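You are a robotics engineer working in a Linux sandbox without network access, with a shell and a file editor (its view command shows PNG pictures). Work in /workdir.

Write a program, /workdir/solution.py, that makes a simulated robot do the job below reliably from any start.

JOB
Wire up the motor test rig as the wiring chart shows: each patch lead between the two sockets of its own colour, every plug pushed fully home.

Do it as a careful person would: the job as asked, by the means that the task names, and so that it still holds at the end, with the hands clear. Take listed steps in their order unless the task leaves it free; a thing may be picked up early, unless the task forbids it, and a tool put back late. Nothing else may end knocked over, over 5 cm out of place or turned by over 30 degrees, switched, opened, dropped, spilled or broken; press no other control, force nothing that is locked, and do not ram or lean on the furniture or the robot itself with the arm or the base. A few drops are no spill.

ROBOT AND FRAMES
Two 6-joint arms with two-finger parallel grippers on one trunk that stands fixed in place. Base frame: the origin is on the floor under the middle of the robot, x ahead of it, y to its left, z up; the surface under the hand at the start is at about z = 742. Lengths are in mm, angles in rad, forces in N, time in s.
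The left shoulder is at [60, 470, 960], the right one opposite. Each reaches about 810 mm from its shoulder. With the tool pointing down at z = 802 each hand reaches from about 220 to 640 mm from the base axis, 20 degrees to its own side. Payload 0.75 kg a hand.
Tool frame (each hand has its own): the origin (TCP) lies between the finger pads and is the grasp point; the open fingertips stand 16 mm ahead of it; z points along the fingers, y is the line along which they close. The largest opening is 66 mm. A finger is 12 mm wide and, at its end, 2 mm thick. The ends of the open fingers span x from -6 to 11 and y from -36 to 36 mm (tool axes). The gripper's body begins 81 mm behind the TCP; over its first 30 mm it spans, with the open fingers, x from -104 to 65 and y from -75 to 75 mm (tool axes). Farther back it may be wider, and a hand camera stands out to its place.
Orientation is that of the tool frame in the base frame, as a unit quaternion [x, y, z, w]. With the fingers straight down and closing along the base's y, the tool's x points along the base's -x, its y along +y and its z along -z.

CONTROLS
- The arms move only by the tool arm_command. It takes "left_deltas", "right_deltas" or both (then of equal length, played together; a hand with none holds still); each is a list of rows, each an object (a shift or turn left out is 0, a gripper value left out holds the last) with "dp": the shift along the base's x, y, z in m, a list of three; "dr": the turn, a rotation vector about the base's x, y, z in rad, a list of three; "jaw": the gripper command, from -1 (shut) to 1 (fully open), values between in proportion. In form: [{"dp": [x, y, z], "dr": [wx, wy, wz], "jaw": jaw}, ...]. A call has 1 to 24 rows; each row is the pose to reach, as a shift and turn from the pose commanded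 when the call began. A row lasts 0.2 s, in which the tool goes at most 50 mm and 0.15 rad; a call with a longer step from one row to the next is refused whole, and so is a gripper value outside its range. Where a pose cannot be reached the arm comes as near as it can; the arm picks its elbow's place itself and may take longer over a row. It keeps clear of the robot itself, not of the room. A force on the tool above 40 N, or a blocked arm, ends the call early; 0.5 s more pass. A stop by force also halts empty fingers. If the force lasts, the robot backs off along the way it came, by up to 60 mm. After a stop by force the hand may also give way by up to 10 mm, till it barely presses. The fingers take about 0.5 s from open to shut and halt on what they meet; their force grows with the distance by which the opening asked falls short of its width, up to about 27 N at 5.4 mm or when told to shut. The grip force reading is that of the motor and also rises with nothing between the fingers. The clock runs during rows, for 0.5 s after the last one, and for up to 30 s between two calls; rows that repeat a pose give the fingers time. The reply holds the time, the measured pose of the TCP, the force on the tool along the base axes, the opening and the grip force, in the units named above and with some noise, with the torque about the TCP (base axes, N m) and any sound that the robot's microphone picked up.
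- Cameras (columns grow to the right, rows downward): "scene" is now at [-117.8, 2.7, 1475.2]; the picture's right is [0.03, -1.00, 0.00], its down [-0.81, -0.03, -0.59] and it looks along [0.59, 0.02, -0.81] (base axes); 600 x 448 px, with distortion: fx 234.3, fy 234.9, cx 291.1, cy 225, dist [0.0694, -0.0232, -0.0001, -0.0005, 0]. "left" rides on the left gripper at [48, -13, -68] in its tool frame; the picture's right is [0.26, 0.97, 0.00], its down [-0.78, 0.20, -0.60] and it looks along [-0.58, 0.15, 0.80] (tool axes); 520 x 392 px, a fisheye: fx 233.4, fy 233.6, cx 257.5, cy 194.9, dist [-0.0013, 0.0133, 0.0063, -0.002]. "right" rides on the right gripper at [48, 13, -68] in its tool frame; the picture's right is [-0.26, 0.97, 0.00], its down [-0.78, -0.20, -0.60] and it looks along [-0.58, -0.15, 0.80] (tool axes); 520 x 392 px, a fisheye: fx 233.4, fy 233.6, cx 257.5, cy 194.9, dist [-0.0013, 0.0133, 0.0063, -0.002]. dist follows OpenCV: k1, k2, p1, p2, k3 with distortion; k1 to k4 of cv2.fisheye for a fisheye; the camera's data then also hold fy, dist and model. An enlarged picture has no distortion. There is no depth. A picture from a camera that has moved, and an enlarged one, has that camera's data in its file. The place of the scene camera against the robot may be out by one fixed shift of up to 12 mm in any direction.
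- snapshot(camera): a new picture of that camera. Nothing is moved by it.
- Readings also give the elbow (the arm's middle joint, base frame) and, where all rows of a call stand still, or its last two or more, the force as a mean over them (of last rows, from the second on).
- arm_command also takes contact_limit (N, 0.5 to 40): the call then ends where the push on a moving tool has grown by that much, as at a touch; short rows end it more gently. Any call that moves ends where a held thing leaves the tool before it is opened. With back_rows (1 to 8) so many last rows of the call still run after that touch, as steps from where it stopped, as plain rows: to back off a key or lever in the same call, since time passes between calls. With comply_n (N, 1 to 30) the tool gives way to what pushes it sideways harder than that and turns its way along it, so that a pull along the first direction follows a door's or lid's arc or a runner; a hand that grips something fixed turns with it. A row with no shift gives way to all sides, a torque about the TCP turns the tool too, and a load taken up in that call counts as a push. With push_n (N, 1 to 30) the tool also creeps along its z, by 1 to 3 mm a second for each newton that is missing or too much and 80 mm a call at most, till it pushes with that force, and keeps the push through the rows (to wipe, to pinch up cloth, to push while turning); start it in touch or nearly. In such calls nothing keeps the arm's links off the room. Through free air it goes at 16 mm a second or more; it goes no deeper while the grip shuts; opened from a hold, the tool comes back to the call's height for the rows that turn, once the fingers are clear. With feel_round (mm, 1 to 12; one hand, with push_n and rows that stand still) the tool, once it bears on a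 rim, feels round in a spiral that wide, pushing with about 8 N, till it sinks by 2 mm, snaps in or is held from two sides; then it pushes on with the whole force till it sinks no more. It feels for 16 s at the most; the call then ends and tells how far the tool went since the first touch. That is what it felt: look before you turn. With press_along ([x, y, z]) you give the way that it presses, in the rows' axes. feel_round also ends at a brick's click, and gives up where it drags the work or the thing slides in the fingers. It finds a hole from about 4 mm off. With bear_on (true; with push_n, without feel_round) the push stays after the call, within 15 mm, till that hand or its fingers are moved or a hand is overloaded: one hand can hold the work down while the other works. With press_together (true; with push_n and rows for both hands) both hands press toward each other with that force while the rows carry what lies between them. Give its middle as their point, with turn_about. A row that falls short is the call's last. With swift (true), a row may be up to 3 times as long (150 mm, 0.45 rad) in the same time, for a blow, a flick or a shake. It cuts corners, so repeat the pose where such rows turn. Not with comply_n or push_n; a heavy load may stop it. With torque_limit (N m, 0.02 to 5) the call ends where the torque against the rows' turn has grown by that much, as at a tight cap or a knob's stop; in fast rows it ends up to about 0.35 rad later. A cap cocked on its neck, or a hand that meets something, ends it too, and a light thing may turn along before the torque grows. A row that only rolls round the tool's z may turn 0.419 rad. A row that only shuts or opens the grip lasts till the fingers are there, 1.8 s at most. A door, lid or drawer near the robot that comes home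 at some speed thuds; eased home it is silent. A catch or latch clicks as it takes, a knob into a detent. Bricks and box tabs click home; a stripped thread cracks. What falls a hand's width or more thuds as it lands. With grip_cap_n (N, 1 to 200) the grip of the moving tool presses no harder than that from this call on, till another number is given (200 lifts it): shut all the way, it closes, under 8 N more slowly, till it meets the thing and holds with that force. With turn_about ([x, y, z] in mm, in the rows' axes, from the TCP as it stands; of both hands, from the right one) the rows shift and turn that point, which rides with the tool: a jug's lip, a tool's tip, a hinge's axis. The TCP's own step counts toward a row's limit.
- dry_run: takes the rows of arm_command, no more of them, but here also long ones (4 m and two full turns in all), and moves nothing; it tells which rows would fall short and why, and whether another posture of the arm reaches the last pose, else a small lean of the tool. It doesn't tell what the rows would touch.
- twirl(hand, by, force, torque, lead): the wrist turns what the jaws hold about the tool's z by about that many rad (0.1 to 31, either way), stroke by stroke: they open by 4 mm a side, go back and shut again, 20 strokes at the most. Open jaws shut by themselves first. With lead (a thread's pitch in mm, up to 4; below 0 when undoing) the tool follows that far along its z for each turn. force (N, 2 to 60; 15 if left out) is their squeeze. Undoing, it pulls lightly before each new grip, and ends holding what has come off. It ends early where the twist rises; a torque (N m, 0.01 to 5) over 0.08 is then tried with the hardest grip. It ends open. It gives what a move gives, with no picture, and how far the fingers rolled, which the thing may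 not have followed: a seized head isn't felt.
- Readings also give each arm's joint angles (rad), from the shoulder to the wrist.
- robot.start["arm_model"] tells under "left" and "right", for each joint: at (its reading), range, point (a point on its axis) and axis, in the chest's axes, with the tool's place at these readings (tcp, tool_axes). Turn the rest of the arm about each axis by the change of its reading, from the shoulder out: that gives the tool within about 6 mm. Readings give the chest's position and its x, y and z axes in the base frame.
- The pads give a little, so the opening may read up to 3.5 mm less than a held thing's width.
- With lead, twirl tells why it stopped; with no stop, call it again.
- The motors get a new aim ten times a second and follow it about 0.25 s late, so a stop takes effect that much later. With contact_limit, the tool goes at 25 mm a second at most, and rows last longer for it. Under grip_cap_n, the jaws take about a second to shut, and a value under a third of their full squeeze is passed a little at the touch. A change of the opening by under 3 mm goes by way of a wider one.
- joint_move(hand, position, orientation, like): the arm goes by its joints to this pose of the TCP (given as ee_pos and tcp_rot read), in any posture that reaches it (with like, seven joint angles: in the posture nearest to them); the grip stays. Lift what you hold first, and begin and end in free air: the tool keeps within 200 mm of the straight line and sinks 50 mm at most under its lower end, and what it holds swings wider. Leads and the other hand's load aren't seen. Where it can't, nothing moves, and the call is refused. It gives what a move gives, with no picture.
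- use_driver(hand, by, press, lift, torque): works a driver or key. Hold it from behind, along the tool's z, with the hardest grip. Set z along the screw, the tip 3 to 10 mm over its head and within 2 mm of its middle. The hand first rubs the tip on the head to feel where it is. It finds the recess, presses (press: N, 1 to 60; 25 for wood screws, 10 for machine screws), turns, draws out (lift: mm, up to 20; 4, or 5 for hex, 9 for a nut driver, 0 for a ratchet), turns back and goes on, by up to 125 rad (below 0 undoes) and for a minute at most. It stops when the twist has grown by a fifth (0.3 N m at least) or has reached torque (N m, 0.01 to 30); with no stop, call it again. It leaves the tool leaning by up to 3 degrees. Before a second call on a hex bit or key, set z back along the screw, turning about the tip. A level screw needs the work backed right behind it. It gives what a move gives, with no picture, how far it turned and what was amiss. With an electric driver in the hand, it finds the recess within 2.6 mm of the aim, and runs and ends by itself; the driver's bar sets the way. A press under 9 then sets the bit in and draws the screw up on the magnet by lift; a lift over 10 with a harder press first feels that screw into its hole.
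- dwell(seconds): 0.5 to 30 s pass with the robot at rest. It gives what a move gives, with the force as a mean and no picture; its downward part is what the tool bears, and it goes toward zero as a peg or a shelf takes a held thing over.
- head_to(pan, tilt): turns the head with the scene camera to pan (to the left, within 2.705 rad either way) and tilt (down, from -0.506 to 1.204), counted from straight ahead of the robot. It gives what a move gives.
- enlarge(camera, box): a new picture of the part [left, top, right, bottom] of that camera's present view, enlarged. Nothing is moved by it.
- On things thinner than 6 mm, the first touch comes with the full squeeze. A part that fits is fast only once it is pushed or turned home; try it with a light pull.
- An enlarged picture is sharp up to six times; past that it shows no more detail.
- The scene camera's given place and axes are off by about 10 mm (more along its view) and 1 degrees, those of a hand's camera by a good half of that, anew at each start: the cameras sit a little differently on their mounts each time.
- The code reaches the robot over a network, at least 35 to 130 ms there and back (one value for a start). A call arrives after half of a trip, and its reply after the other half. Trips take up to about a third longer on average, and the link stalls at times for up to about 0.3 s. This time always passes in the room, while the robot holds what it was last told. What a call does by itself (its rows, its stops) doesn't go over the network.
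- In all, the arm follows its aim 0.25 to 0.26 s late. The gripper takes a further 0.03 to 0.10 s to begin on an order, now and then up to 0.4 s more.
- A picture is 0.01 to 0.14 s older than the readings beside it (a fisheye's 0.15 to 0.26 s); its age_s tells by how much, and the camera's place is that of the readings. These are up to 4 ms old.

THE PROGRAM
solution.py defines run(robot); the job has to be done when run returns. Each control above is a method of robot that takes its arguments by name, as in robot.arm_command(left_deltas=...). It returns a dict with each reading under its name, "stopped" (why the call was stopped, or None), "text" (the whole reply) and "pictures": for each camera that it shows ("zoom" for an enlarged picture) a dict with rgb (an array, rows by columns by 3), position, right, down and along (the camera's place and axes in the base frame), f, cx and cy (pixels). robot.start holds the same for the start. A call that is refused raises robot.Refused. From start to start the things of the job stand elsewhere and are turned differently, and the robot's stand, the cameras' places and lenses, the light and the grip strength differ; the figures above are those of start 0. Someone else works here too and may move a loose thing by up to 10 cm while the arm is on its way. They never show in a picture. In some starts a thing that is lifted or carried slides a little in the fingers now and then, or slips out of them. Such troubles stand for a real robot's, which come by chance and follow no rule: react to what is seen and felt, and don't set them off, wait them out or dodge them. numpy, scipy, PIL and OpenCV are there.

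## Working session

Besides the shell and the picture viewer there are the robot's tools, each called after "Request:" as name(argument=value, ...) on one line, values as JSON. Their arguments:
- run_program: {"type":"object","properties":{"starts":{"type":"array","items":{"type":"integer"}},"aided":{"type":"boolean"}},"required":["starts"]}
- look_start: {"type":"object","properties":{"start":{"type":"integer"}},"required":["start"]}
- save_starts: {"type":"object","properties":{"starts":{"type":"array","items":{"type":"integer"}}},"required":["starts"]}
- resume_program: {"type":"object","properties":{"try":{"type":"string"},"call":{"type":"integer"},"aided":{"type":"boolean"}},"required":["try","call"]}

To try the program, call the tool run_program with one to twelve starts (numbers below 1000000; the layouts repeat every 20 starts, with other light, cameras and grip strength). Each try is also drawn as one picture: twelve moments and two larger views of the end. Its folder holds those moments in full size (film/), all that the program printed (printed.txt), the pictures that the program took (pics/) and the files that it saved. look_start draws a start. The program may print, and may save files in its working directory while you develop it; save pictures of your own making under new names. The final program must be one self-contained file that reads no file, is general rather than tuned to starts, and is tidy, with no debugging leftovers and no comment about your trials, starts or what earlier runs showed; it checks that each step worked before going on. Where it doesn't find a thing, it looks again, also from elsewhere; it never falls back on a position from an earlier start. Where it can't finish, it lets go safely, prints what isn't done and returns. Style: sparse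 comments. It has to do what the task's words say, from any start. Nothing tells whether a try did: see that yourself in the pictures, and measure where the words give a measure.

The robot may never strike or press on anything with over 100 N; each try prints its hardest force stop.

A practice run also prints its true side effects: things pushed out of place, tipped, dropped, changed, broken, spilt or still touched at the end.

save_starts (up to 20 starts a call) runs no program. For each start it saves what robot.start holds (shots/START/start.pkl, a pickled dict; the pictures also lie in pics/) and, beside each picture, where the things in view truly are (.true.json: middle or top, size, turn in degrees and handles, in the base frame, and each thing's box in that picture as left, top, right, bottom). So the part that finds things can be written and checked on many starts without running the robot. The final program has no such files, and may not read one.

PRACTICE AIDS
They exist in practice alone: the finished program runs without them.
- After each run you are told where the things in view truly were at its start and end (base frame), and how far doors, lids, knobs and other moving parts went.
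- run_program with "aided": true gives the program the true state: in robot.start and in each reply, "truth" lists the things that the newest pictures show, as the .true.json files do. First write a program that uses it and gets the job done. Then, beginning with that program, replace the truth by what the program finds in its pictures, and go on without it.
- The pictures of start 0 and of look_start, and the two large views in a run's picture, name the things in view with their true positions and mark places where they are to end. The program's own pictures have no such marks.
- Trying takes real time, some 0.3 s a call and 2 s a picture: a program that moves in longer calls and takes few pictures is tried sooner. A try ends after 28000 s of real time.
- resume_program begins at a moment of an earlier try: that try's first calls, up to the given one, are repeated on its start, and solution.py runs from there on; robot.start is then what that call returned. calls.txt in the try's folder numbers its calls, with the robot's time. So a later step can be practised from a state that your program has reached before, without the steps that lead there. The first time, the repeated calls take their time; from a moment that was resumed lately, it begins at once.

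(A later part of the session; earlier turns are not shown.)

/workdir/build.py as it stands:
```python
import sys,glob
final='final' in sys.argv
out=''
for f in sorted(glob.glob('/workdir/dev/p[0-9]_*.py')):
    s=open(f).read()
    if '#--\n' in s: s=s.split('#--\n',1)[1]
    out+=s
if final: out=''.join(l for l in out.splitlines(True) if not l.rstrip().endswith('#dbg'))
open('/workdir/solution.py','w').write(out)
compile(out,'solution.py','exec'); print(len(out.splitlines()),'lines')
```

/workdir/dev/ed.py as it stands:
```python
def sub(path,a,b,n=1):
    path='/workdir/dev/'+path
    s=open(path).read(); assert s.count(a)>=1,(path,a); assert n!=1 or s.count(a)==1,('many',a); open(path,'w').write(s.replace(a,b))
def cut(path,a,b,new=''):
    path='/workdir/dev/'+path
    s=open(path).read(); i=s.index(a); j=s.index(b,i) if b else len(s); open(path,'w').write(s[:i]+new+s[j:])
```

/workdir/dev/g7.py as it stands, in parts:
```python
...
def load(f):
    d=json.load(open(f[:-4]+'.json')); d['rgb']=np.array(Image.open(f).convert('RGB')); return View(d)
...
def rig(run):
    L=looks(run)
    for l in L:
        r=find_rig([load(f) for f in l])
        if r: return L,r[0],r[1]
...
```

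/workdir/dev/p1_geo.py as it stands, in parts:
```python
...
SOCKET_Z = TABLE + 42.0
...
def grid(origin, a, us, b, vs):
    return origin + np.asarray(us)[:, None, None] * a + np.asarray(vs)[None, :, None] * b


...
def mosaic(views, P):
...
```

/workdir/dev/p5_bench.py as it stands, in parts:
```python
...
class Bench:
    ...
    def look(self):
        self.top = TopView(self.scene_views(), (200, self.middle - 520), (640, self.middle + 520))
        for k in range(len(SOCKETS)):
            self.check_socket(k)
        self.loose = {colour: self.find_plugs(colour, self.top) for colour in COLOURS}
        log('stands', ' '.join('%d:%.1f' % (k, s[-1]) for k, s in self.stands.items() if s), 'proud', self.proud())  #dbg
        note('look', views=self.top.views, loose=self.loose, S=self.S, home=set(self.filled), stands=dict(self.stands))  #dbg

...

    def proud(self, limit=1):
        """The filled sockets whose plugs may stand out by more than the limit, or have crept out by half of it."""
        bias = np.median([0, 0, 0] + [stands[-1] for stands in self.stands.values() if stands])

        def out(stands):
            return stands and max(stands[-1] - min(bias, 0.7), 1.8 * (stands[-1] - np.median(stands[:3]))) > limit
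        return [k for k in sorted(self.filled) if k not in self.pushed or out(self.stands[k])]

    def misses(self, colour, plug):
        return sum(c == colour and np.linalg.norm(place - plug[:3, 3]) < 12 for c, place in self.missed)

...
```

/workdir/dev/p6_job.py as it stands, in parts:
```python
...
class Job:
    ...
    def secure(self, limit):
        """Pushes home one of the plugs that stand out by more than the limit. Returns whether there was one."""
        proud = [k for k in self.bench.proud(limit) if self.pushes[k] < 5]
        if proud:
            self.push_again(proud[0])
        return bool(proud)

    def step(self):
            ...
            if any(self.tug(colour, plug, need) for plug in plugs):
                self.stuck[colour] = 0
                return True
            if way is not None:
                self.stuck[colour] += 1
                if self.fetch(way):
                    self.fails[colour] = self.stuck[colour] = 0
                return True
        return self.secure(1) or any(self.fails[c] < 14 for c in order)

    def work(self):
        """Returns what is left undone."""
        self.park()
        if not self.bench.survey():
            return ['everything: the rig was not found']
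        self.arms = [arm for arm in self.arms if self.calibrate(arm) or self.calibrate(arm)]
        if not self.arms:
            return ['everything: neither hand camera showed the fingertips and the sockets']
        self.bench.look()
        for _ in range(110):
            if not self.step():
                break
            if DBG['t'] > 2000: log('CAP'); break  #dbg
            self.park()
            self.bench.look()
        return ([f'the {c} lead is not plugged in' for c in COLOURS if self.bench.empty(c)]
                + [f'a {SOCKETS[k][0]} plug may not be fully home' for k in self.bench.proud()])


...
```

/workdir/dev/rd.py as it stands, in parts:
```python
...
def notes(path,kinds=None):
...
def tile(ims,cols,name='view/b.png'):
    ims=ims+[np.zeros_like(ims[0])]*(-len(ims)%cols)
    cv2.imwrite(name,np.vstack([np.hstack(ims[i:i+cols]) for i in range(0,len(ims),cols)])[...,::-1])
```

View /workdir/runs/034_start120/film.png

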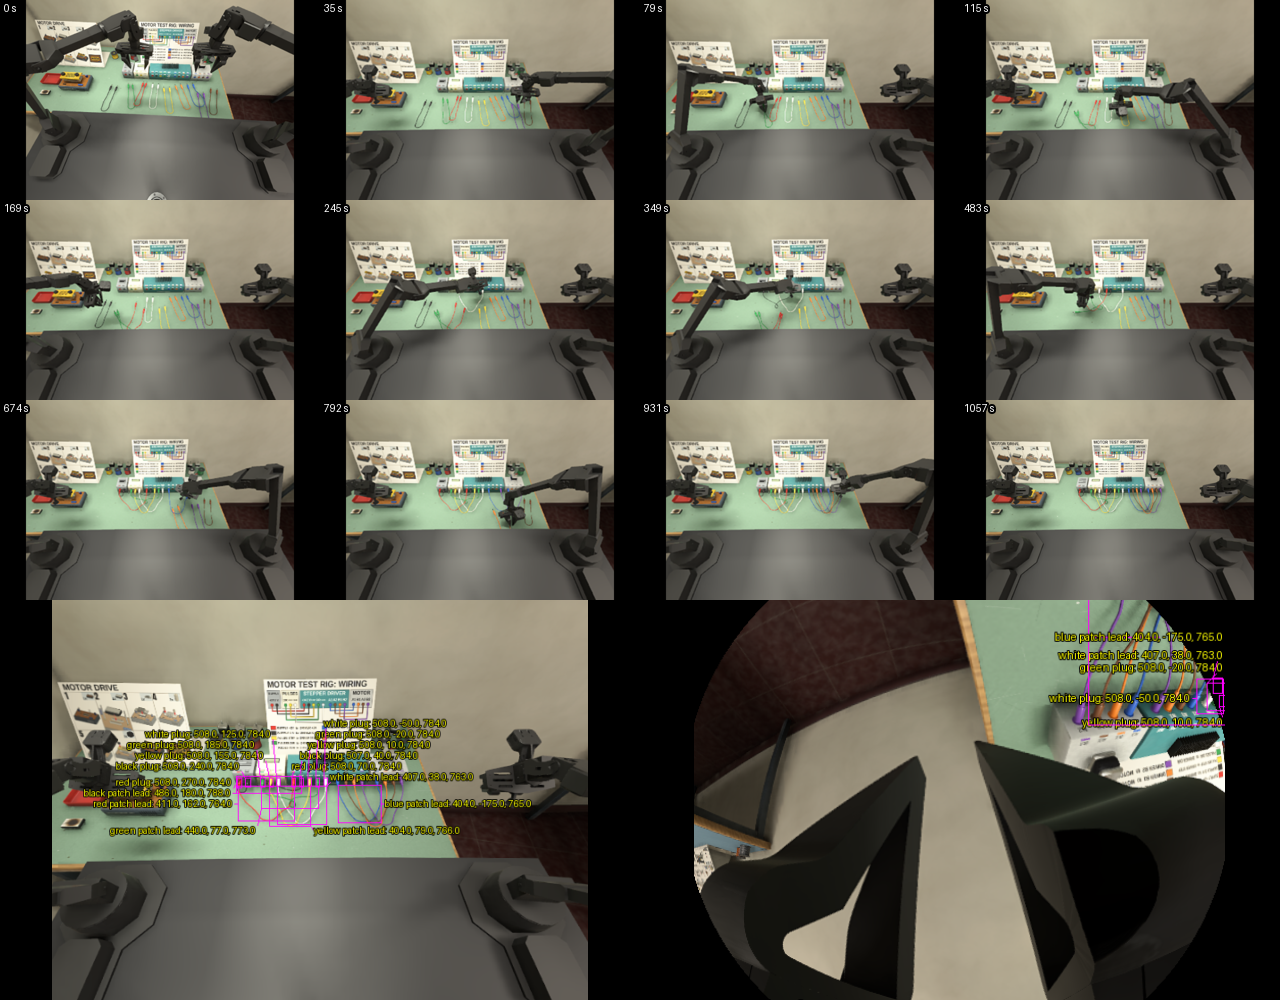

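```bash
cd /workdir && cat > dev/s7.py <<'E'
import sys; sys.path.insert(0,'dev')
from rd import *
import os
out={}
for r in sorted(glob.glob('runs/03[23]_*')):
    ls=[(t,d['stands']) for k,t,d in notes(r,('look',))]
    out[r[5:]]=[(t,{k:list(v) for k,v in s.items()}) for t,s in ls]
pickle.dump(out,open('dev/stands.pkl','wb'))
E
python3 dev/s7.py; python3 - <<'E'
import pickle,numpy as np
D=pickle.load(open('/workdir/dev/stands.pkl','rb'))
rows=[]
for r,ls in D.items():
    st=ls[-1][1]; bias=np.median([0,0,0]+[s[-1] for s in st.values() if s])
    for k,s in st.items():
        if s: rows.append((r,k,s[-1]-bias,s[-1]-s[0],s[-1]-np.median(s[:3]),s))
a=np.array([x[2:5] for x in rows]); print(len(a)); print(np.percentile(a,[1,5,25,50,75,90,95,98,99,100],axis=0).round(2))
for x in rows:
    if x[2]>0.55 or x[3]>0.55: print(x[0],x[1],'%.1f %.1f %.1f'%x[2:5],' '.join('%.1f'%v for v in x[5]))
E
grep -c "== again" runs/03[23]_*/log.txt | tr '\n' ' '
```

```text
425
[[-0.6  -0.3  -0.3 ]
 [-0.4  -0.1  -0.1 ]
 [-0.1   0.    0.  ]
 [ 0.    0.1   0.1 ]
 [ 0.2   0.3   0.2 ]
 [ 0.3   0.4   0.3 ]
 [ 0.5   0.5   0.4 ]
 [ 0.6   0.6   0.5 ]
 [ 0.68  0.68  0.5 ]
 [ 0.9   1.    0.5 ]]
032_start101 3 0.6 0.0 0.0 0.6 0.7 0.5 0.6 0.6 0.6 0.6 0.6 0.7 0.5 0.6 0.6 0.6 0.6 0.6
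032_start102 17 0.4 1.0 0.0 -0.2 0.8 0.8 0.8 0.7 0.8 0.8 0.8 0.8 0.8
032_start48 4 0.6 0.2 0.1 0.7 0.8 0.8 1.0 0.8 0.7 0.8 0.8 0.8 0.8 0.9 0.8 0.8 0.9 0.8 0.8 0.8 0.9 0.8 0.9 0.9 0.9 0.9 0.9 0.9 0.9 0.9 0.9 0.9 1.0 0.9
032_start48 10 0.4 0.7 0.5 0.0 0.2 0.2 0.2 0.3 0.2 0.2 0.6 0.6 0.6 0.6 0.6 0.7
032_start48 13 0.6 0.7 0.4 0.2 0.6 0.5 0.5 0.5 0.7 0.9 0.5 0.9 0.5 0.9
032_start5008 12 0.2 0.6 0.4 -0.2 0.0 0.1 0.2 0.2 0.2 0.2 0.6 0.5 0.5 0.4 0.5 0.5 0.6 0.5 0.5 0.5 0.5 0.5 0.5 0.5 0.5 0.4 0.4
032_start5034 1 0.0 0.6 0.3 -0.3 0.0 0.3 0.3 0.2 0.3 0.2 0.2 0.3 0.3 0.3 0.2 0.3 0.3
032_start5126 8 0.8 0.2 0.1 1.0 1.1 1.1 1.0 1.0 1.0 1.0 1.0 1.1 1.1 1.0 1.0 0.8 1.0 1.1 1.0 1.0 1.1 1.0 1.0 1.0 1.0 1.0 1.0 1.0 1.1 1.0 1.2 1.3 1.2 1.2
032_start58 9 0.9 0.0 0.0 0.9 0.9 0.9 0.9 0.8 0.8 1.0 0.9
033_start104 8 0.6 0.1 0.1 0.6 0.6 0.6 0.6 0.6 0.6 0.7 0.7 0.7 0.7 0.7 0.7 0.7 0.7 0.7 0.7 0.7 0.7 0.7 0.7 0.7 0.7 0.6 0.6 0.6 0.6 0.6 0.7
033_start104 1 0.6 0.0 0.1 0.7 0.6 0.6 0.6 0.6 0.7 0.7 0.6 0.7 0.6 0.6 0.7 0.7 0.7 0.7 0.7 0.7 0.7 0.7 0.6 0.7 0.7 0.7 0.7 0.7
033_start104 17 0.2 0.6 0.4 -0.3 0.0 -0.1 -0.2 -0.1 0.2 0.2 0.3 0.1 0.4 0.2 0.3 0.3 0.3 0.1 0.2 0.3 0.3
033_start105 5 0.1 0.6 0.5 -0.7 -0.5 -0.6 -0.6 -0.6 -0.6 -0.3 -0.3 -0.1 -0.1 -0.1 -0.1 -0.1 -0.2 -0.1 -0.1 -0.2 -0.2 -0.1 -0.1 -0.1
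033_start106 1 0.3 0.6 0.0 -0.2 0.4 0.4 0.4 0.5 0.5 0.4 0.4 0.4 0.4 0.4 0.4 0.4 0.4 0.4 0.4 0.4 0.4 0.4 0.5 0.4 0.4 0.4 0.4 0.4 0.4 0.4
033_start106 7 0.4 0.6 0.5 -0.1 0.0 0.0 0.3 0.2 0.2 0.2 0.4 0.2 0.5 0.5 0.5 0.5 0.5 0.5 0.5 0.5 0.5 0.5 0.5 0.5
033_start108 4 0.7 0.4 0.3 0.5 0.6 0.6 0.6 0.6 0.5 0.6 0.6 0.7 0.7 0.7 0.7 0.7 0.7 0.7 0.8 0.8 0.7 0.8 0.6 0.8 0.7 0.9 0.9 0.9 0.9 0.9 0.8 0.9 0.9 0.6 0.8 1.0 1.0 0.9 1.0 1.0 0.9 1.0 1.0 0.9 1.0 0.9 0.9
033_start108 1 0.2 0.7 0.0 -0.3 0.4 0.4 0.4 0.5 0.4 0.5 0.5 0.4 0.5 0.4 0.5 0.5 0.7 0.5 0.4 0.4 0.4 0.4 0.4 0.4 0.5 0.4 0.5 0.5 0.5 0.4 0.4 0.5 0.4 0.4 0.4 0.4 0.4 0.4
033_start108 6 0.6 0.5 0.5 0.3 0.2 0.3 0.6 0.5 0.7 0.6 0.7 0.7 0.7 0.7 0.6 0.7 0.6 0.6 0.4 0.5 0.6 0.1 0.0 0.1 0.8 0.6 0.8
033_start108 10 0.8 0.5 0.5 0.5 0.5 0.5 0.5 0.5 0.6 0.7 0.5 0.8 0.9 1.0 1.0 0.9 0.9 1.0 0.9 1.0 1.0 1.0 0.9 0.9 1.0 0.9 1.0 1.0 0.9 1.0
033_start108 15 0.4 0.7 0.5 -0.1 0.1 0.1 0.4 0.2 0.3 0.2 0.6 1.1 0.3 0.6 0.3 0.3 1.1 0.6 1.1 0.3 0.6 0.6 0.3 0.4 0.6
033_start109 6 0.7 0.4 0.0 0.3 0.7 0.7 0.7 0.7 0.7 0.7 0.7 0.5 0.7 0.7 0.7 0.7 0.7 0.7
033_start110 10 0.1 0.6 0.3 -0.5 0.0 -0.2 0.0 -0.1 0.0 0.0 0.0 0.0 0.0 0.1 0.0 0.0 0.0 0.0 0.1
033_start113 16 0.1 0.6 0.5 -0.6 -0.5 -0.5 0.0 0.0
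runs/032_start100/log.txt:0 runs/032_start101/log.txt:0 runs/032_start102/log.txt:0 runs/032_start48/log.txt:3 runs/032_start5008/log.txt:7 runs/032_start5025/log.txt:0 runs/032_start5029/log.txt:0 runs/032_start5034/log.txt:0 runs/032_start5106/log.txt:1 runs/032_start5126/log.txt:2 runs/032_start5144/log.txt:0 runs/032_start58/log.txt:0 runs/033_start103/log.txt:0 runs/033_start104/log.txt:2 runs/033_start105/log.txt:1 runs/033_start106/log.txt:3 runs/033_start107/log.txt:0 runs/033_start108/log.txt:8 runs/033_start109/log.txt:0 runs/033_start110/log.txt:1 runs/033_start111/log.txt:1 runs/033_start112/log.txt:1 runs/033_start113/log.txt:1 runs/033_start114/log.txt:0 
```

```bash
cd /workdir && for f in runs/03[23]_*/log.txt; do grep -B2 -A12 "== again" $f | grep "again\|stands\|press\|shut\|PULLED\|STOP\|HELD" | cut -c1-190 | sed "s|^|${f:14:5} |"; done | head -150
```

```text
48/lo 1080.2 stands 4:0.9 9:0.5 2:0.7 8:0.5 1:0.4 6:0.8 5:0.5 0:0.3 7:0.4 3:0.2 10:0.6 14:1.1 13:0.5 17:0.2 12:0.9 15:0.6 11:0.2 16:0.1 proud [12, 14]
48/lo 1080.2 == again 12 0.9000000000000021 0.3 right
48/lo 1093.9 shut 10.0 [ 0.18 -0.13 -0.61] [-4.25 -1.4   1.25]
48/lo 1095.9   press 11 0 [15.49  0.61 -0.18] [-0.19  0.1   0.3 ] [-18.36  -2.89   2.97] 
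48/lo 1097.5   press 16 0 [15.66  0.97 -0.42] [-0.09  0.    0.45] [-16.71   0.81   4.01] 
48/lo 1099.0   press 21 0 [15.78  0.93 -0.15] [-0.07 -0.11  0.34] [-22.64   0.76  -3.22] 
48/lo 1100.6   press 26 0 [15.98  0.91  0.06] [-0.09 -0.11  0.45] [-26.8    0.8   -5.51] 
48/lo 1102.8   press 2 0 [15.89  0.43  0.7 ] [ 0.02 -0.01 -0.12] [-2.3  0.3 -6.4] 
48/lo 1108.3 stands 4:0.9 9:0.5 2:0.7 8:0.5 1:0.4 6:0.9 5:0.6 0:0.3 7:0.4 3:0.2 10:0.6 14:1.1 13:0.9 17:0.1 12:0.2 15:0.7 11:0.2 16:0.1 proud [6, 14]
48/lo 1108.3 == again 6 0.9000000000000021 0.0 right
48/lo 1120.7 shut 10.5 [ 2.34  0.92 -1.35] [-4.17 -4.34  3.89]
48/lo 1122.7   press 11 0 [15.56  0.03 -0.29] [-0.17  0.    0.19] [-17.45  -3.66   2.77] 
48/lo 1124.2   press 16 0 [15.91 -0.03 -0.57] [-0.06  0.    0.22] [-23.2   -3.72   3.32] 
48/lo 1125.8   press 21 0 [17.33 -0.17  0.49] [-0.34 -0.47  0.39] [-29.03  -7.83   1.99] 
48/lo 1125.8 STOP stopped in row 4 (right hand): the arm was blocked; the commanded pose is now the measured one
48/lo 1127.0   press 26 0 [19.65 -0.25  1.44] [-0.45 -0.93  0.85] [-32.13  -9.28   0.85] 
48/lo 1128.2   press 2 0 [19.6  -0.41  0.67] [-0.45  0.11  0.19] [-11.2  -9.2   7.2] 
48/lo 1135.1 stands 4:1.0 9:0.5 2:0.7 8:0.5 1:0.4 6:0.2 5:0.5 0:0.3 7:0.4 3:0.2 10:0.6 14:1.1 13:0.5 17:0.2 12:0.2 15:0.6 11:0.2 16:0.1 proud [14]
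48/lo 1135.1 == again 14 1.1000000000000023 0.6 right
48/lo 1144.8 shut 9.9 [ 3.17  0.07 -0.42] [-2.35  0.03  1.99]
48/lo 1146.8   press 11 0 [15.26  0.47 -0.22] [0.16 0.13 0.36] [-21.3   -1.94   3.89] 
48/lo 1148.3   press 16 0 [15.41  0.62 -0.29] [-0.04 -0.    0.22] [-26.91  -3.34   5.02] 
48/lo 1149.9   press 21 0 [16.01  0.43 -0.61] [0.07 0.   0.23] [-27.79  -1.3    4.12] 
48/lo 1151.5   press 26 0 [18.27  0.87  0.51] [ 0.34 -0.68  0.16] [-25.96   0.44  -5.5 ] 
48/lo 1153.6   press 2 0 [18.05  0.5   0.72] [ 0.2  -0.24  0.13] [-9.3 -1.1  1.5] 
48/lo 1159.1 stands 4:0.9 9:0.5 2:0.7 8:0.5 1:0.4 6:0.2 5:0.5 0:0.3 7:0.4 3:0.2 10:0.7 14:0.2 13:0.9 17:0.1 12:0.2 15:0.6 11:0.2 16:0.1 proud []
5008/ 1091.8 stands 4:0.6 9:0.3 2:0.1 8:-0.3 1:0.7 6:0.1 7:3.3 10:0.0 14:0.5 13:0.3 17:0.0 11:0.3 16:-0.2 12:0.2 15:0.2 proud [7, 13, 14]
5008/ 1091.8 == again 7 3.3000000000000043 0.0 right
5008/ 1103.8 shut 10.2 [2.15 0.7  1.15] [-1.25 -1.43  2.35]
5008/ 1105.8   press 11 0 [16.25 -0.3   0.02] [-0.36 -0.46  0.86] [-14.73  -4.02  -1.18] SNAP
5008/ 1107.4   press 2 0 [16.13 -0.5   0.08] [-0.11 -0.11  0.32] [-8.7 -6.8  1.7] SNAP
5008/ 1113.7 stands 4:0.6 9:0.3 2:0.1 8:-0.2 1:0.7 6:0.2 7:0.0 10:0.2 14:0.4 13:0.3 17:0.0 11:0.3 16:-0.2 12:0.2 15:0.1 proud [13]
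5008/ 1457.2   press 2 0 [17.59  0.03  0.28] [ 0.12 -0.    0.03] [-6.1  4.9 -0.3] SNAP
5008/ 1464.2 stands 4:4.6 9:0.3 2:0.2 8:0.0 1:0.4 6:0.5 7:0.2 10:0.2 14:0.5 13:0.2 17:0.2 11:0.3 16:0.1 12:0.5 15:0.0 3:0.0 0:-0.1 5:0.1 proud [4, 6, 14]
5008/ 1464.2 == again 4 4.600000000000005 0.34920262014522524 left
5008/ 1478.8 shut 10.2 [ 1.57 -1.1   0.82] [-4.6   5.04  1.69]
5008/ 1480.7   press 11 0 [12.    0.44 -0.27] [ 0.28  0.26 -0.17] [-15.58   1.26   4.39] 
5008/ 1482.3   press 16 0 [12.14  0.43 -0.08] [ 0.28  0.12 -0.17] [-27.66  10.45   3.78] 
5008/ 1482.3 STOP stopped in row 4 (left hand): the arm was blocked; the commanded pose is now the measured one
5008/ 1483.7   press 21 0 [11.99  0.18 -0.14] [0.47 0.26 0.  ] [-32.48  12.22   4.79] 
5008/ 1484.8   press 2 0 [11.89  0.37 -0.01] [ 0.14  0.   -0.08] [ 2.2 -6.5 -2.1] 
5008/ 1491.3 stands 4:4.6 9:0.4 2:0.1 8:0.0 1:0.4 6:0.5 7:0.2 10:0.3 14:0.5 13:0.2 17:0.2 11:0.3 16:0.1 12:0.5 15:0.1 3:0.0 0:-0.1 5:0.2 proud [4, 6, 14]
5008/ 1491.3 == again 4 4.600000000000005 0.34920262014522524 left
5008/ 1503.5 shut 10.2 [ 2.07 -0.41 -3.27] [-4.1   4.3   0.87]
5008/ 1505.5   press 11 0 [12.14 -0.02 -0.08] [ 0.48  0.12 -0.47] [-20.87   9.3    3.69] 
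5008/ 1507.0   press 16 0 [12.61  0.03 -0.11] [ 0.28 -0.13 -0.17] [-23.16   4.71   3.49] 
5008/ 1507.0 STOP stopped in row 4 (left hand): the arm was blocked; the commanded pose is now the measured one
5008/ 1508.4   press 21 0 [12.46 -0.85 -0.79] [ 0.78  0.01 -0.74] [-34.24  11.51   3.7 ] 
5008/ 1509.6   press 2 0 [12.41 -0.57 -0.7 ] [ 0.03 -0.03 -0.11] [ 4.5 -9.1 -1.4] 
5008/ 1516.0 stands 4:5.9 9:0.4 2:0.2 8:0.0 1:0.4 6:0.5 7:0.2 10:0.3 14:0.1 13:0.2 17:0.2 11:0.3 16:0.1 12:0.5 15:0.1 3:0.0 0:-0.1 5:0.1 proud [4, 6]
5008/ 1516.0 == again 4 5.900000000000007 0.34920262014522524 left
5008/ 1529.5 shut 10.2 [ 2.47 -1.36  0.65] [-3.56  3.46  2.88]
5008/ 1529.5 STOP stopped in row 10 (left hand): the held thing left the tool; the commanded pose is now the measured one
5008/ 1538.9 stands 4:6.4 9:0.3 2:0.2 8:-0.1 1:0.4 6:0.5 7:0.2 10:0.3 14:0.1 13:0.2 17:0.2 11:0.3 16:0.1 12:0.5 15:0.1 3:0.0 0:-0.1 5:0.1 proud [4, 6]
5008/ 1538.9 == again 4 6.4000000000000075 0.34920262014522524 left
5008/ 1550.7 shut 10.2 [ 0.32 -0.21 -2.36] [-4.27  4.6   2.14]
5008/ 1552.7   press 11 0 [14.21  0.15  0.21] [ 0.04 -0.47 -0.57] [-15.33   6.03   1.64] 
5008/ 1554.2   press 16 0 [16.36 -0.14  0.2 ] [ 0.2  -0.46 -0.77] [-24.66   7.47   2.69] 
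5008/ 1554.2 STOP stopped in row 5 (left hand): the arm was blocked; the commanded pose is now the measured one
5008/ 1555.6   press 21 0 [16.15 -0.57 -0.06] [ 0.28 -0.35 -0.63] [-29.37   7.89   2.91] 
5008/ 1556.8   press 2 0 [16.13 -0.38  0.03] [ 0.09 -0.35 -0.33] [-3.9  1.8  3.5] 
5008/ 1563.8 stands 4:0.2 9:0.3 2:0.1 8:-0.1 1:0.4 6:0.5 7:0.2 10:0.3 14:0.1 13:0.2 17:0.2 11:0.3 16:0.1 12:0.5 15:0.1 3:0.0 0:-0.1 5:0.2 proud [6]
5008/ 1563.8 == again 6 0.5000000000000018 0.0 right
5008/ 1574.8 shut 10.8 [ 5.61  0.07 -0.9 ] [-5.62 -5.83  1.83]
5008/ 1576.8   press 11 0 [16.36  0.67 -0.46] [-0.25  0.1   0.39] [-22.68  -9.99   4.24] 
5008/ 1578.3   press 16 0 [16.36  0.6  -0.45] [-0.21  0.1   0.28] [-19.65  -0.93  -3.99] 
5008/ 1579.9   press 21 0 [17.01  0.5  -0.22] [-0.17 -0.23  0.18] [-19.53   5.38  -4.27] 
5008/ 1579.9 STOP stopped in row 3 (right hand): the arm was blocked; the commanded pose is now the measured one
5008/ 1581.1   press 26 0 [16.83  0.43  0.62] [-0.38 -0.13  0.47] [-3.5 -2.9 -1.5] 
5008/ 1582.2   press 2 0 [17.06  0.44  0.35] [-0.21 -0.01  0.28] [-4.8  0.4  4.7] 
5008/ 1588.8 stands 4:0.2 9:0.4 2:0.1 8:0.0 1:0.4 6:0.1 7:0.2 10:0.2 14:0.5 13:0.2 17:0.2 11:0.4 16:0.1 12:0.4 15:0.1 3:0.0 0:-0.1 5:0.1 proud [14]
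5008/ 1588.8 == again 14 0.5000000000000018 0.6 right
5008/ 1598.0 shut 10.2 [ 2.9   0.03 -0.35] [-4.15 -0.31  1.59]
5008/ 1600.0   press 11 0 [16.1   0.15 -0.34] [-0.13  0.11  0.09] [-18.08  -0.63   1.31] 
5008/ 1601.5   press 16 0 [16.21  0.42 -0.4 ] [-0.12 -0.12  0.11] [-14.27   2.27  -0.71] 
5008/ 1603.1   press 21 0 [16.31  0.68 -0.3 ] [-0.04 -0.11  0.35] [-23.14   0.91  -4.45] 
5008/ 1604.7   press 26 0 [16.72  0.89  0.16] [ 0.11 -0.22  0.14] [-28.48   0.19  -4.94] 
5008/ 1606.8   press 2 0 [16.9   0.31  0.68] [ 0.13 -0.11 -0.1 ] [-7.9 -1.2  1.4] 
5008/ 1611.9 stands 4:0.2 9:0.3 2:0.2 8:0.0 1:0.4 6:0.2 7:0.2 10:0.3 14:-0.4 13:0.2 17:0.2 11:0.3 16:0.1 12:0.4 15:0.0 3:0.0 0:-0.1 5:0.2 proud []
5106/ 1123.0 stands 9:0.7 4:0.5 2:0.2 8:0.8 1:0.4 6:0.8 5:0.6 0:0.3 7:0.4 3:0.1 13:0.7 17:0.5 12:0.4 15:0.1 10:0.2 14:0.2 11:0.3 16:0.2 proud [9]
5106/ 1123.0 == again 9 0.700000000000002 0.0 right
5106/ 1137.0 shut 9.9 [ 0.9   0.05 -0.04] [-5.53 -4.92  1.9 ]
5106/ 1139.1   press 11 0 [15.77  0.76 -0.2 ] [-0.03 -0.    0.11] [-17.01  -4.2    0.47] 
5106/ 1140.8   press 16 0 [15.86  0.94 -0.4 ] [-0.06  0.    0.22] [-11.31   7.22  -5.08] 
5106/ 1142.4   press 21 0 [16.04  1.21 -0.41] [ 0.03 -0.13  0.37] [-16.7    6.89  -6.04] 
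5106/ 1142.4 STOP stopped in row 5 (right hand): the arm was blocked; the commanded pose is now the measured one
5106/ 1143.9   press 26 0 [15.65  0.41  0.47] [-0.05 -0.24  0.24] [-23.37   5.23  -5.75] 
5106/ 1145.1   press 2 0 [15.85  0.58  0.19] [ 0.09 -0.12  0.15] [-11.   -8.1   6.6] 
5106/ 1152.8 stands 9:0.1 4:0.6 2:0.1 8:0.8 1:0.4 6:0.8 5:0.6 0:0.3 7:0.6 3:0.1 13:0.6 17:0.5 12:0.4 15:0.1 10:0.2 14:0.2 11:0.4 16:0.2 proud []
5126/ 1258.4 stands 9:0.6 4:0.8 2:0.3 8:1.3 1:0.3 6:0.8 0:0.1 5:0.9 7:0.6 3:0.4 13:0.6 17:0.2 12:0.6 10:0.5 14:0.4 11:0.1 16:0.0 15:-0.3 proud [14]
5126/ 1258.4 == again 14 0.4000000000000017 0.42543908433332556 right
5126/ 1268.7 shut 9.9 [ 2.23  0.05 -0.02] [-3.69 -0.71  0.63]
5126/ 1270.8   press 11 0 [16.18  0.93 -0.49] [ 0.04 -0.    0.36] [-16.72  -1.65   2.3 ] 
5126/ 1272.4   press 16 0 [16.07  1.14 -0.69] [0.09 0.   0.14] [-15.82   1.27  -4.61] 
5126/ 1274.1   press 21 0 [16.18  1.28 -0.72] [ 0.21 -0.11  0.16] [-18.62   2.62  -4.47] 
5126/ 1275.7   press 26 0 [16.45  1.39 -0.46] [ 0.08 -0.21  0.26] [-30.02  -0.79  -6.65] 
5126/ 1278.0   press 2 0 [16.21  0.65  0.38] [ 0.1  -0.11  0.14] [-3.  -0.6 -4.1] 
5126/ 1283.9 stands 9:1.1 4:0.8 2:0.3 8:1.2 1:0.3 6:0.8 0:0.1 5:0.9 7:0.7 3:0.3 13:0.6 17:0.3 12:0.6 10:0.5 14:-0.3 11:0.1 16:0.0 15:-0.2 proud [9]
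5126/ 1283.9 == again 9 1.1000000000000023 0.0 right
5126/ 1295.4 shut 9.9 [1.35 0.42 0.53] [-5.5  -4.61  1.78]
5126/ 1297.4   press 11 0 [15.38  0.5  -0.5 ] [-0.2 -0.   0.3] [-16.75  -2.02   2.35] 
5126/ 1299.1   press 16 0 [15.49  0.5  -0.43] [-0.28 -0.11  0.17] [-19.38   0.54  -1.43] 
5126/ 1300.7   press 21 0 [15.38  0.61 -0.62] [-0.2  -0.14  0.31] [-20.21   4.32  -4.  ] 
5126/ 1300.7 STOP stopped in row 5 (right hand): the arm was blocked; the commanded pose is now the measured one
5126/ 1302.2   press 26 0 [15.04  0.02  0.27] [-0.59 -0.26  0.43] [-29.17  -0.12  -5.35] 
5126/ 1303.5   press 2 0 [15.1   0.02 -0.01] [-0.    0.    0.01] [ 1.3  4.7 -0.1] 
5126/ 1310.9 stands 9:0.3 4:0.8 2:0.4 8:1.2 1:0.4 6:0.8 0:0.4 5:0.9 7:0.7 3:0.4 13:0.6 17:0.1 12:0.6 10:0.5 14:-0.2 11:0.1 16:0.0 15:-0.3 proud []
104/l 1259.1 stands 4:0.0 9:0.5 2:0.2 8:0.6 5:0.1 0:0.2 1:0.7 6:0.3 3:0.3 7:0.3 13:0.9 17:0.2 12:0.3 10:0.3 15:0.0 11:0.1 16:-0.2 14:0.0 proud [10, 13]
104/l 1259.1 == again 10 0.3000000000000016 0.0 right
104/l 1270.6 shut 9.9 [ 2.91  0.56 -3.64] [-5.8  -5.45  1.19]
104/l 1272.6   press 11 0 [16.25  0.22 -0.22] [-0.14 -0.12  0.08] [-19.74  -6.29   3.52] 
104/l 1274.2   press 16 0 [16.35  0.25 -0.11] [-0.28 -0.12  0.16] [-18.25   0.84  -4.38] 
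104/l 1275.9   press 21 0 [16.36  0.32 -0.01] [-0.48 -0.12  0.46] [-24.56  -1.44  -6.  ] 
104/l 1275.9 STOP stopped in row 4 (right hand): the arm was blocked; the commanded pose is now the measured one
104/l 1277.2   press 26 0 [16.19  0.28  0.41] [-0.59 -0.12  0.43] [-22.84   5.18  -5.42] 
104/l 1278.5   press 2 0 [16.22  0.22  0.31] [-0.14 -0.    0.08] [-0.4  3.3 -2.8] 
104/l 1285.0 stands 4:0.1 9:0.5 2:0.2 8:0.6 5:0.2 0:0.1 1:0.7 6:0.3 3:0.3 7:0.2 13:0.9 17:0.3 12:0.3 10:-0.2 15:0.0 11:0.1 16:0.1 14:-0.1 proud [13]
104/l 1285.0 == again 13 0.9000000000000021 0.0 right
104/l 1297.2 shut 9.9 [7.39 1.54 1.06] [-7.44 -5.74  4.03]
104/l 1299.3   press 11 0 [15.46 -0.03 -0.19] [-0.36 -0.12  0.02] [-22.67  -6.15   4.73] 
104/l 1300.9   press 16 0 [15.66  0.13  0.21] [-0.42 -0.12  0.24] [-22.92  -2.14  -0.79] 
104/l 1302.5   press 21 0 [16.45  0.25  0.62] [-0.51 -0.33  0.58] [-27.85  -3.53  -3.13] 
104/l 1304.2   press 26 0 [19.17  0.39  1.65] [-0.39 -0.68  0.97] [-31.92  -4.35  -1.37] 
104/l 1306.4   press 2 0 [19.08  0.28  1.38] [-0.4  -0.23  0.13] [-19.2 -10.1   9.8] 
104/l 1312.5 stands 4:0.0 9:0.5 2:0.2 8:0.7 5:0.1 0:0.1 1:0.7 6:0.3 3:0.3 7:0.2 13:0.0 17:0.3 12:0.3 10:-0.2 15:0.0 11:0.1 16:0.1 14:0.0 proud []
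105/l  828.8 stands 5:-0.1 0:0.0 7:0.0 3:-0.5 2:-0.3 8:-0.6 1:-0.5 6:-0.2 14:-0.1 10:-0.4 17:0.0 13:-0.3 15:-0.2 12:-0.1 16:-0.4 11:-0.5 9:0.0 4:-0.6 proud [0]
105/l  828.8 == again 0 1.3322676295501878e-15 0.6 left
105/l  838.6 shut 9.9 [ 3.49  0.13 -1.03] [-5.39 -0.19  3.46]
105/l  840.7   press 11 0 [16.49 -0.39 -0.25] [ 0.16 -0.11 -0.33] [-16.93  -0.71   3.27] 
105/l  842.3   press 16 0 [16.65 -0.39 -0.59] [ 0.14 -0.1  -0.21] [-21.7   -0.89   1.31] 
105/l  843.9   press 21 0 [16.75 -0.74 -0.58] [ 0.17 -0.1  -0.44] [-28.57  -0.3   -4.57] 
105/l  845.5   press 26 0 [16.97 -0.88 -0.4 ] [ 0.3  -0.23 -0.54] [-32.11  -0.77  -4.97] 
105/l  847.7   press 2 0 [16.28 -0.81  0.2 ] [ 0.05 -0.   -0.34] [-3.3 -2.1 -7.1] 
105/l  853.0 stands 5:-0.1 0:-0.8 7:0.0 3:-0.5 2:-0.3 8:-0.6 1:-0.6 6:-0.2 14:-0.1 10:-0.4 17:0.0 13:-0.2 15:-0.2 12:-0.2 16:-0.4 11:-0.5 9:-0.1 4:-0.6 proud []
106/l  318.8 stands 9:0.2 4:0.3 2:0.2 8:5.3 proud [8]
106/l  318.8 == again 8 5.300000000000006 0.0 right
106/l  333.5 shut 10.5 [2.32 0.18 0.75] [-3.96 -3.65  0.95]
106/l  335.5   press 11 0 [14.15  1.1   0.33] [-0.35 -0.61  0.86] [-13.82  -3.42  -0.77] 
106/l  337.1   press 16 0 [16.11  1.5  -0.04] [-0.51 -0.49  0.92] [-22.47  -5.92  -0.92] SNAP
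106/l  338.8   press 2 0 [15.72  0.81  0.54] [-0.16 -0.17  0.05] [-3.9 -1.1 -5.1] SNAP
106/l  345.8 stands 9:0.1 4:0.3 2:0.2 8:-0.2 proud []
106/l 1158.8 stands 9:0.2 4:0.4 2:0.2 8:0.0 1:0.4 6:0.5 0:0.2 5:-0.3 7:0.5 3:0.3 13:0.1 17:-0.2 12:0.7 15:0.1 10:0.4 14:0.4 11:-0.1 16:-0.5 proud [12, 14]
106/l 1158.8 == again 12 0.700000000000002 0.0 right
106/l 1171.6 shut 10.0 [ 0.2  -0.09 -1.49] [-1.44  0.07  1.31]
106/l 1173.6   press 11 0 [15.87  0.59 -0.5 ] [0.05 0.   0.25] [-13.29   1.04   0.26] 
106/l 1175.1   press 16 0 [15.99  0.72 -0.57] [ 0.28  0.11 -0.17] [-18.     0.63  -3.8 ] 
106/l 1176.7   press 21 0 [16.05  0.88 -0.71] [ 0.36  0.02 -0.02] [-16.58   5.23  -4.38] 
106/l 1178.3   press 26 0 [16.22  1.52 -0.74] [ 0.01 -0.1   0.84] [-25.68   1.85  -5.97] 
106/l 1180.4   press 2 0 [15.69  0.45  0.05] [ 0.4  -0.08 -0.12] [-0.2 -0.2 -6.3] 
106/l 1186.5 stands 9:0.2 4:0.4 2:0.2 8:0.0 1:0.4 6:0.5 0:0.1 5:0.0 7:0.5 3:0.2 13:0.2 17:-0.1 12:0.0 15:0.2 10:0.4 14:0.4 11:-0.1 16:-0.2 proud [14]
```

```bash
cd /workdir && python3 - <<'E'
import sys; sys.path.insert(0,'dev')
from g7 import *
L,S,eye=rig('034_start120')
ims=[]
for i in (9,10,11,12,13,14,25,26,27,28,29):
    views=[load(f) for f in L[i]]
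    for v in views: v.T=eye
    P=grid(np.array([S[0,0]+20,S[0,1]+25,SOCKET_Z]),-X,np.arange(0,100,0.35),-Y,np.arange(0,185,0.35))
    im,_=mosaic(views,P); im=np.clip(255*(im/255)**0.8,0,255).astype(np.uint8).copy()
    cv2.putText(im,L[i][0].split('/')[-1],(5,280),0,0.6,(255,0,255),1,cv2.LINE_AA); ims.append(im)
tile(ims,3)
E
tail -75 runs/034_start120/calls.txt | tr '\n' ';'
```

```text
560 941.6 s arm_command;561 944.7 s arm_command;562 944.7 s enlarge;563 944.8 s enlarge;564 944.8 s enlarge;565 950.1 s arm_command;566 951.6 s arm_command;567 953.6 s arm_command;568 954.6 s arm_command;569 955.5 s arm_command;570 957.5 s arm_command;571 959.0 s arm_command;572 960.6 s arm_command;573 961.8 s arm_command;574 963.0 s arm_command;575 963.9 s arm_command;576 965.3 s arm_command;577 968.9 s arm_command;578 968.9 s enlarge;579 969.0 s enlarge;580 969.0 s enlarge;581 974.2 s arm_command;582 975.8 s arm_command;583 977.0 s arm_command;584 978.9 s arm_command;585 979.9 s arm_command;586 980.9 s arm_command;587 982.8 s arm_command;588 984.4 s arm_command;589 985.9 s arm_command;590 987.5 s arm_command;591 989.7 s arm_command;592 990.6 s arm_command;593 992.0 s arm_command;594 995.7 s arm_command;595 995.7 s enlarge;596 995.8 s enlarge;597 995.8 s enlarge;598 1001.0 s arm_command;599 1002.5 s arm_command;600 1003.7 s arm_command;601 1005.7 s arm_command;602 1006.6 s arm_command;603 1007.6 s arm_command;604 1010.0 s arm_command;605 1014.0 s arm_command;606 1015.5 s arm_command;607 1017.0 s arm_command;608 1018.4 s arm_command;609 1021.9 s arm_command;610 1022.0 s enlarge;611 1022.0 s enlarge;612 1022.1 s enlarge;613 1028.8 s arm_command;614 1028.9 s enlarge;615 1030.5 s arm_command;616 1032.5 s arm_command;617 1033.5 s arm_command;618 1034.4 s arm_command;619 1035.4 s arm_command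;620 1035.4 s enlarge;621 1040.1 s arm_command;622 1040.1 s enlarge;623 1042.6 s arm_command;624 1044.1 s arm_command;625 1045.7 s arm_command;626 1047.6 s arm_command;627 1049.2 s arm_command;628 1051.0 s arm_command;629 1051.9 s arm_command;630 1053.3 s arm_command;631 1056.9 s arm_command;632 1056.9 s enlarge;633 1057.0 s enlarge;634 1057.0 s enlarge;
```

View /workdir/view/b.png

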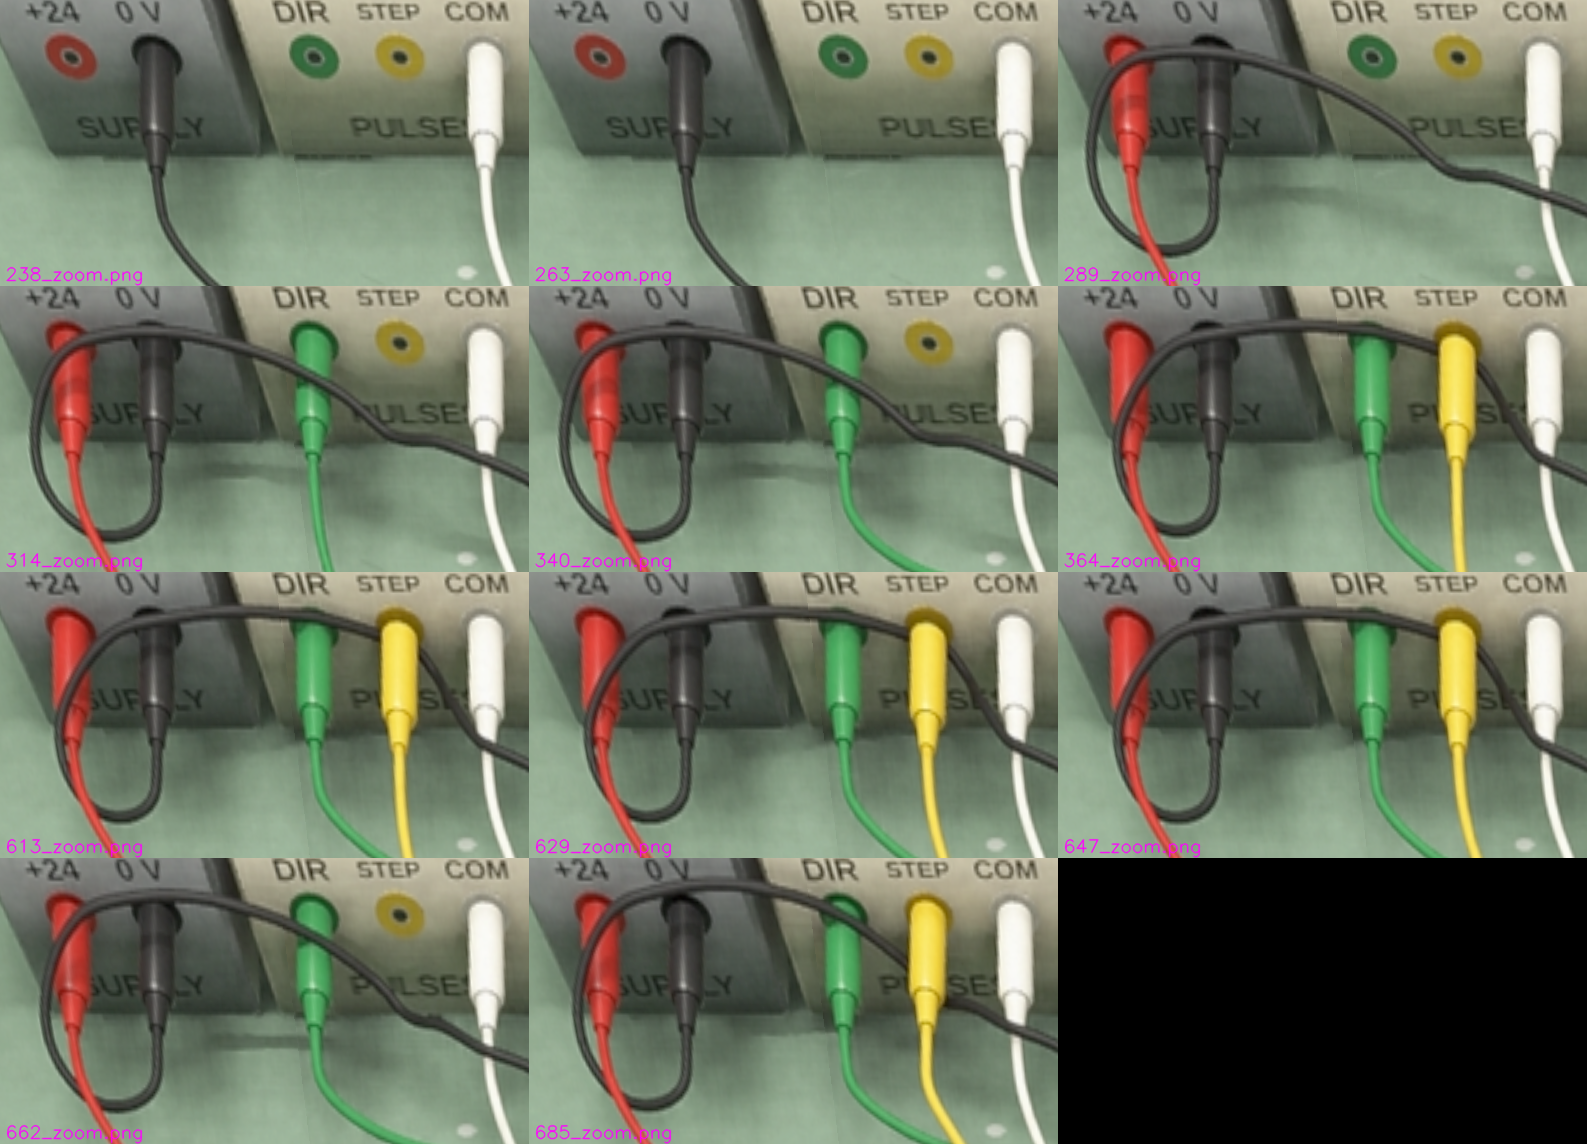

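```bash
cd /workdir && python3 - <<'E'
import sys; sys.path.insert(0,'dev')
from ed import sub,cut
cut('p5_bench.py',"    def proud(self, limit=1):","    def misses(",'''    def proud(self, k):
        """How far the plug in a socket may stand out. Creeping counts for more, as it is measured more finely."""
        stands, bias = self.stands[k], np.median([0, 0, 0] + [s[-1] for s in self.stands.values() if s])
        if k not in self.pushed:
            return np.inf
        return max(stands[-1] - min(bias, 0.7), 1.35 * (stands[-1] - stands[0])) if stands else 0

''')
sub('p5_bench.py',"'proud', self.proud())  #dbg","'proud', [k for k in sorted(self.filled) if self.proud(k) > 0.75])  #dbg")
sub('p6_job.py',"""        proud = [k for k in self.bench.proud(limit) if self.pushes[k] < 5]
""","""        proud = [k for k in sorted(self.bench.filled) if self.pushes[k] < 5 and self.bench.proud(k) > limit + min(self.pushes[k], 2) / 8]
""")
sub('p6_job.py',"return self.secure(1) or any(","return self.secure(0.75) or any(")
sub('p6_job.py',"for k in self.bench.proud()])","for k in self.bench.filled if self.bench.proud(k) > 1])")
E
grep -n "proud" dev/p[56]*.py; python3 build.py
```

```text
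dev/p5_bench.py:56:        log('stands', ' '.join('%d:%.1f' % (k, s[-1]) for k, s in self.stands.items() if s), 'proud', [k for k in sorted(self.filled) if self.proud(k) > 0.75])  #dbg
dev/p5_bench.py:83:    def proud(self, k):
dev/p6_job.py:465:        proud = [k for k in sorted(self.bench.filled) if self.pushes[k] < 5 and self.bench.proud(k) > limit + min(self.pushes[k], 2) / 8]
dev/p6_job.py:466:        if proud:
dev/p6_job.py:467:            self.push_again(proud[0])
dev/p6_job.py:468:        return bool(proud)
dev/p6_job.py:521:                + [f'a {SOCKETS[k][0]} plug may not be fully home' for k in self.bench.filled if self.bench.proud(k) > 1])
1565 lines
```

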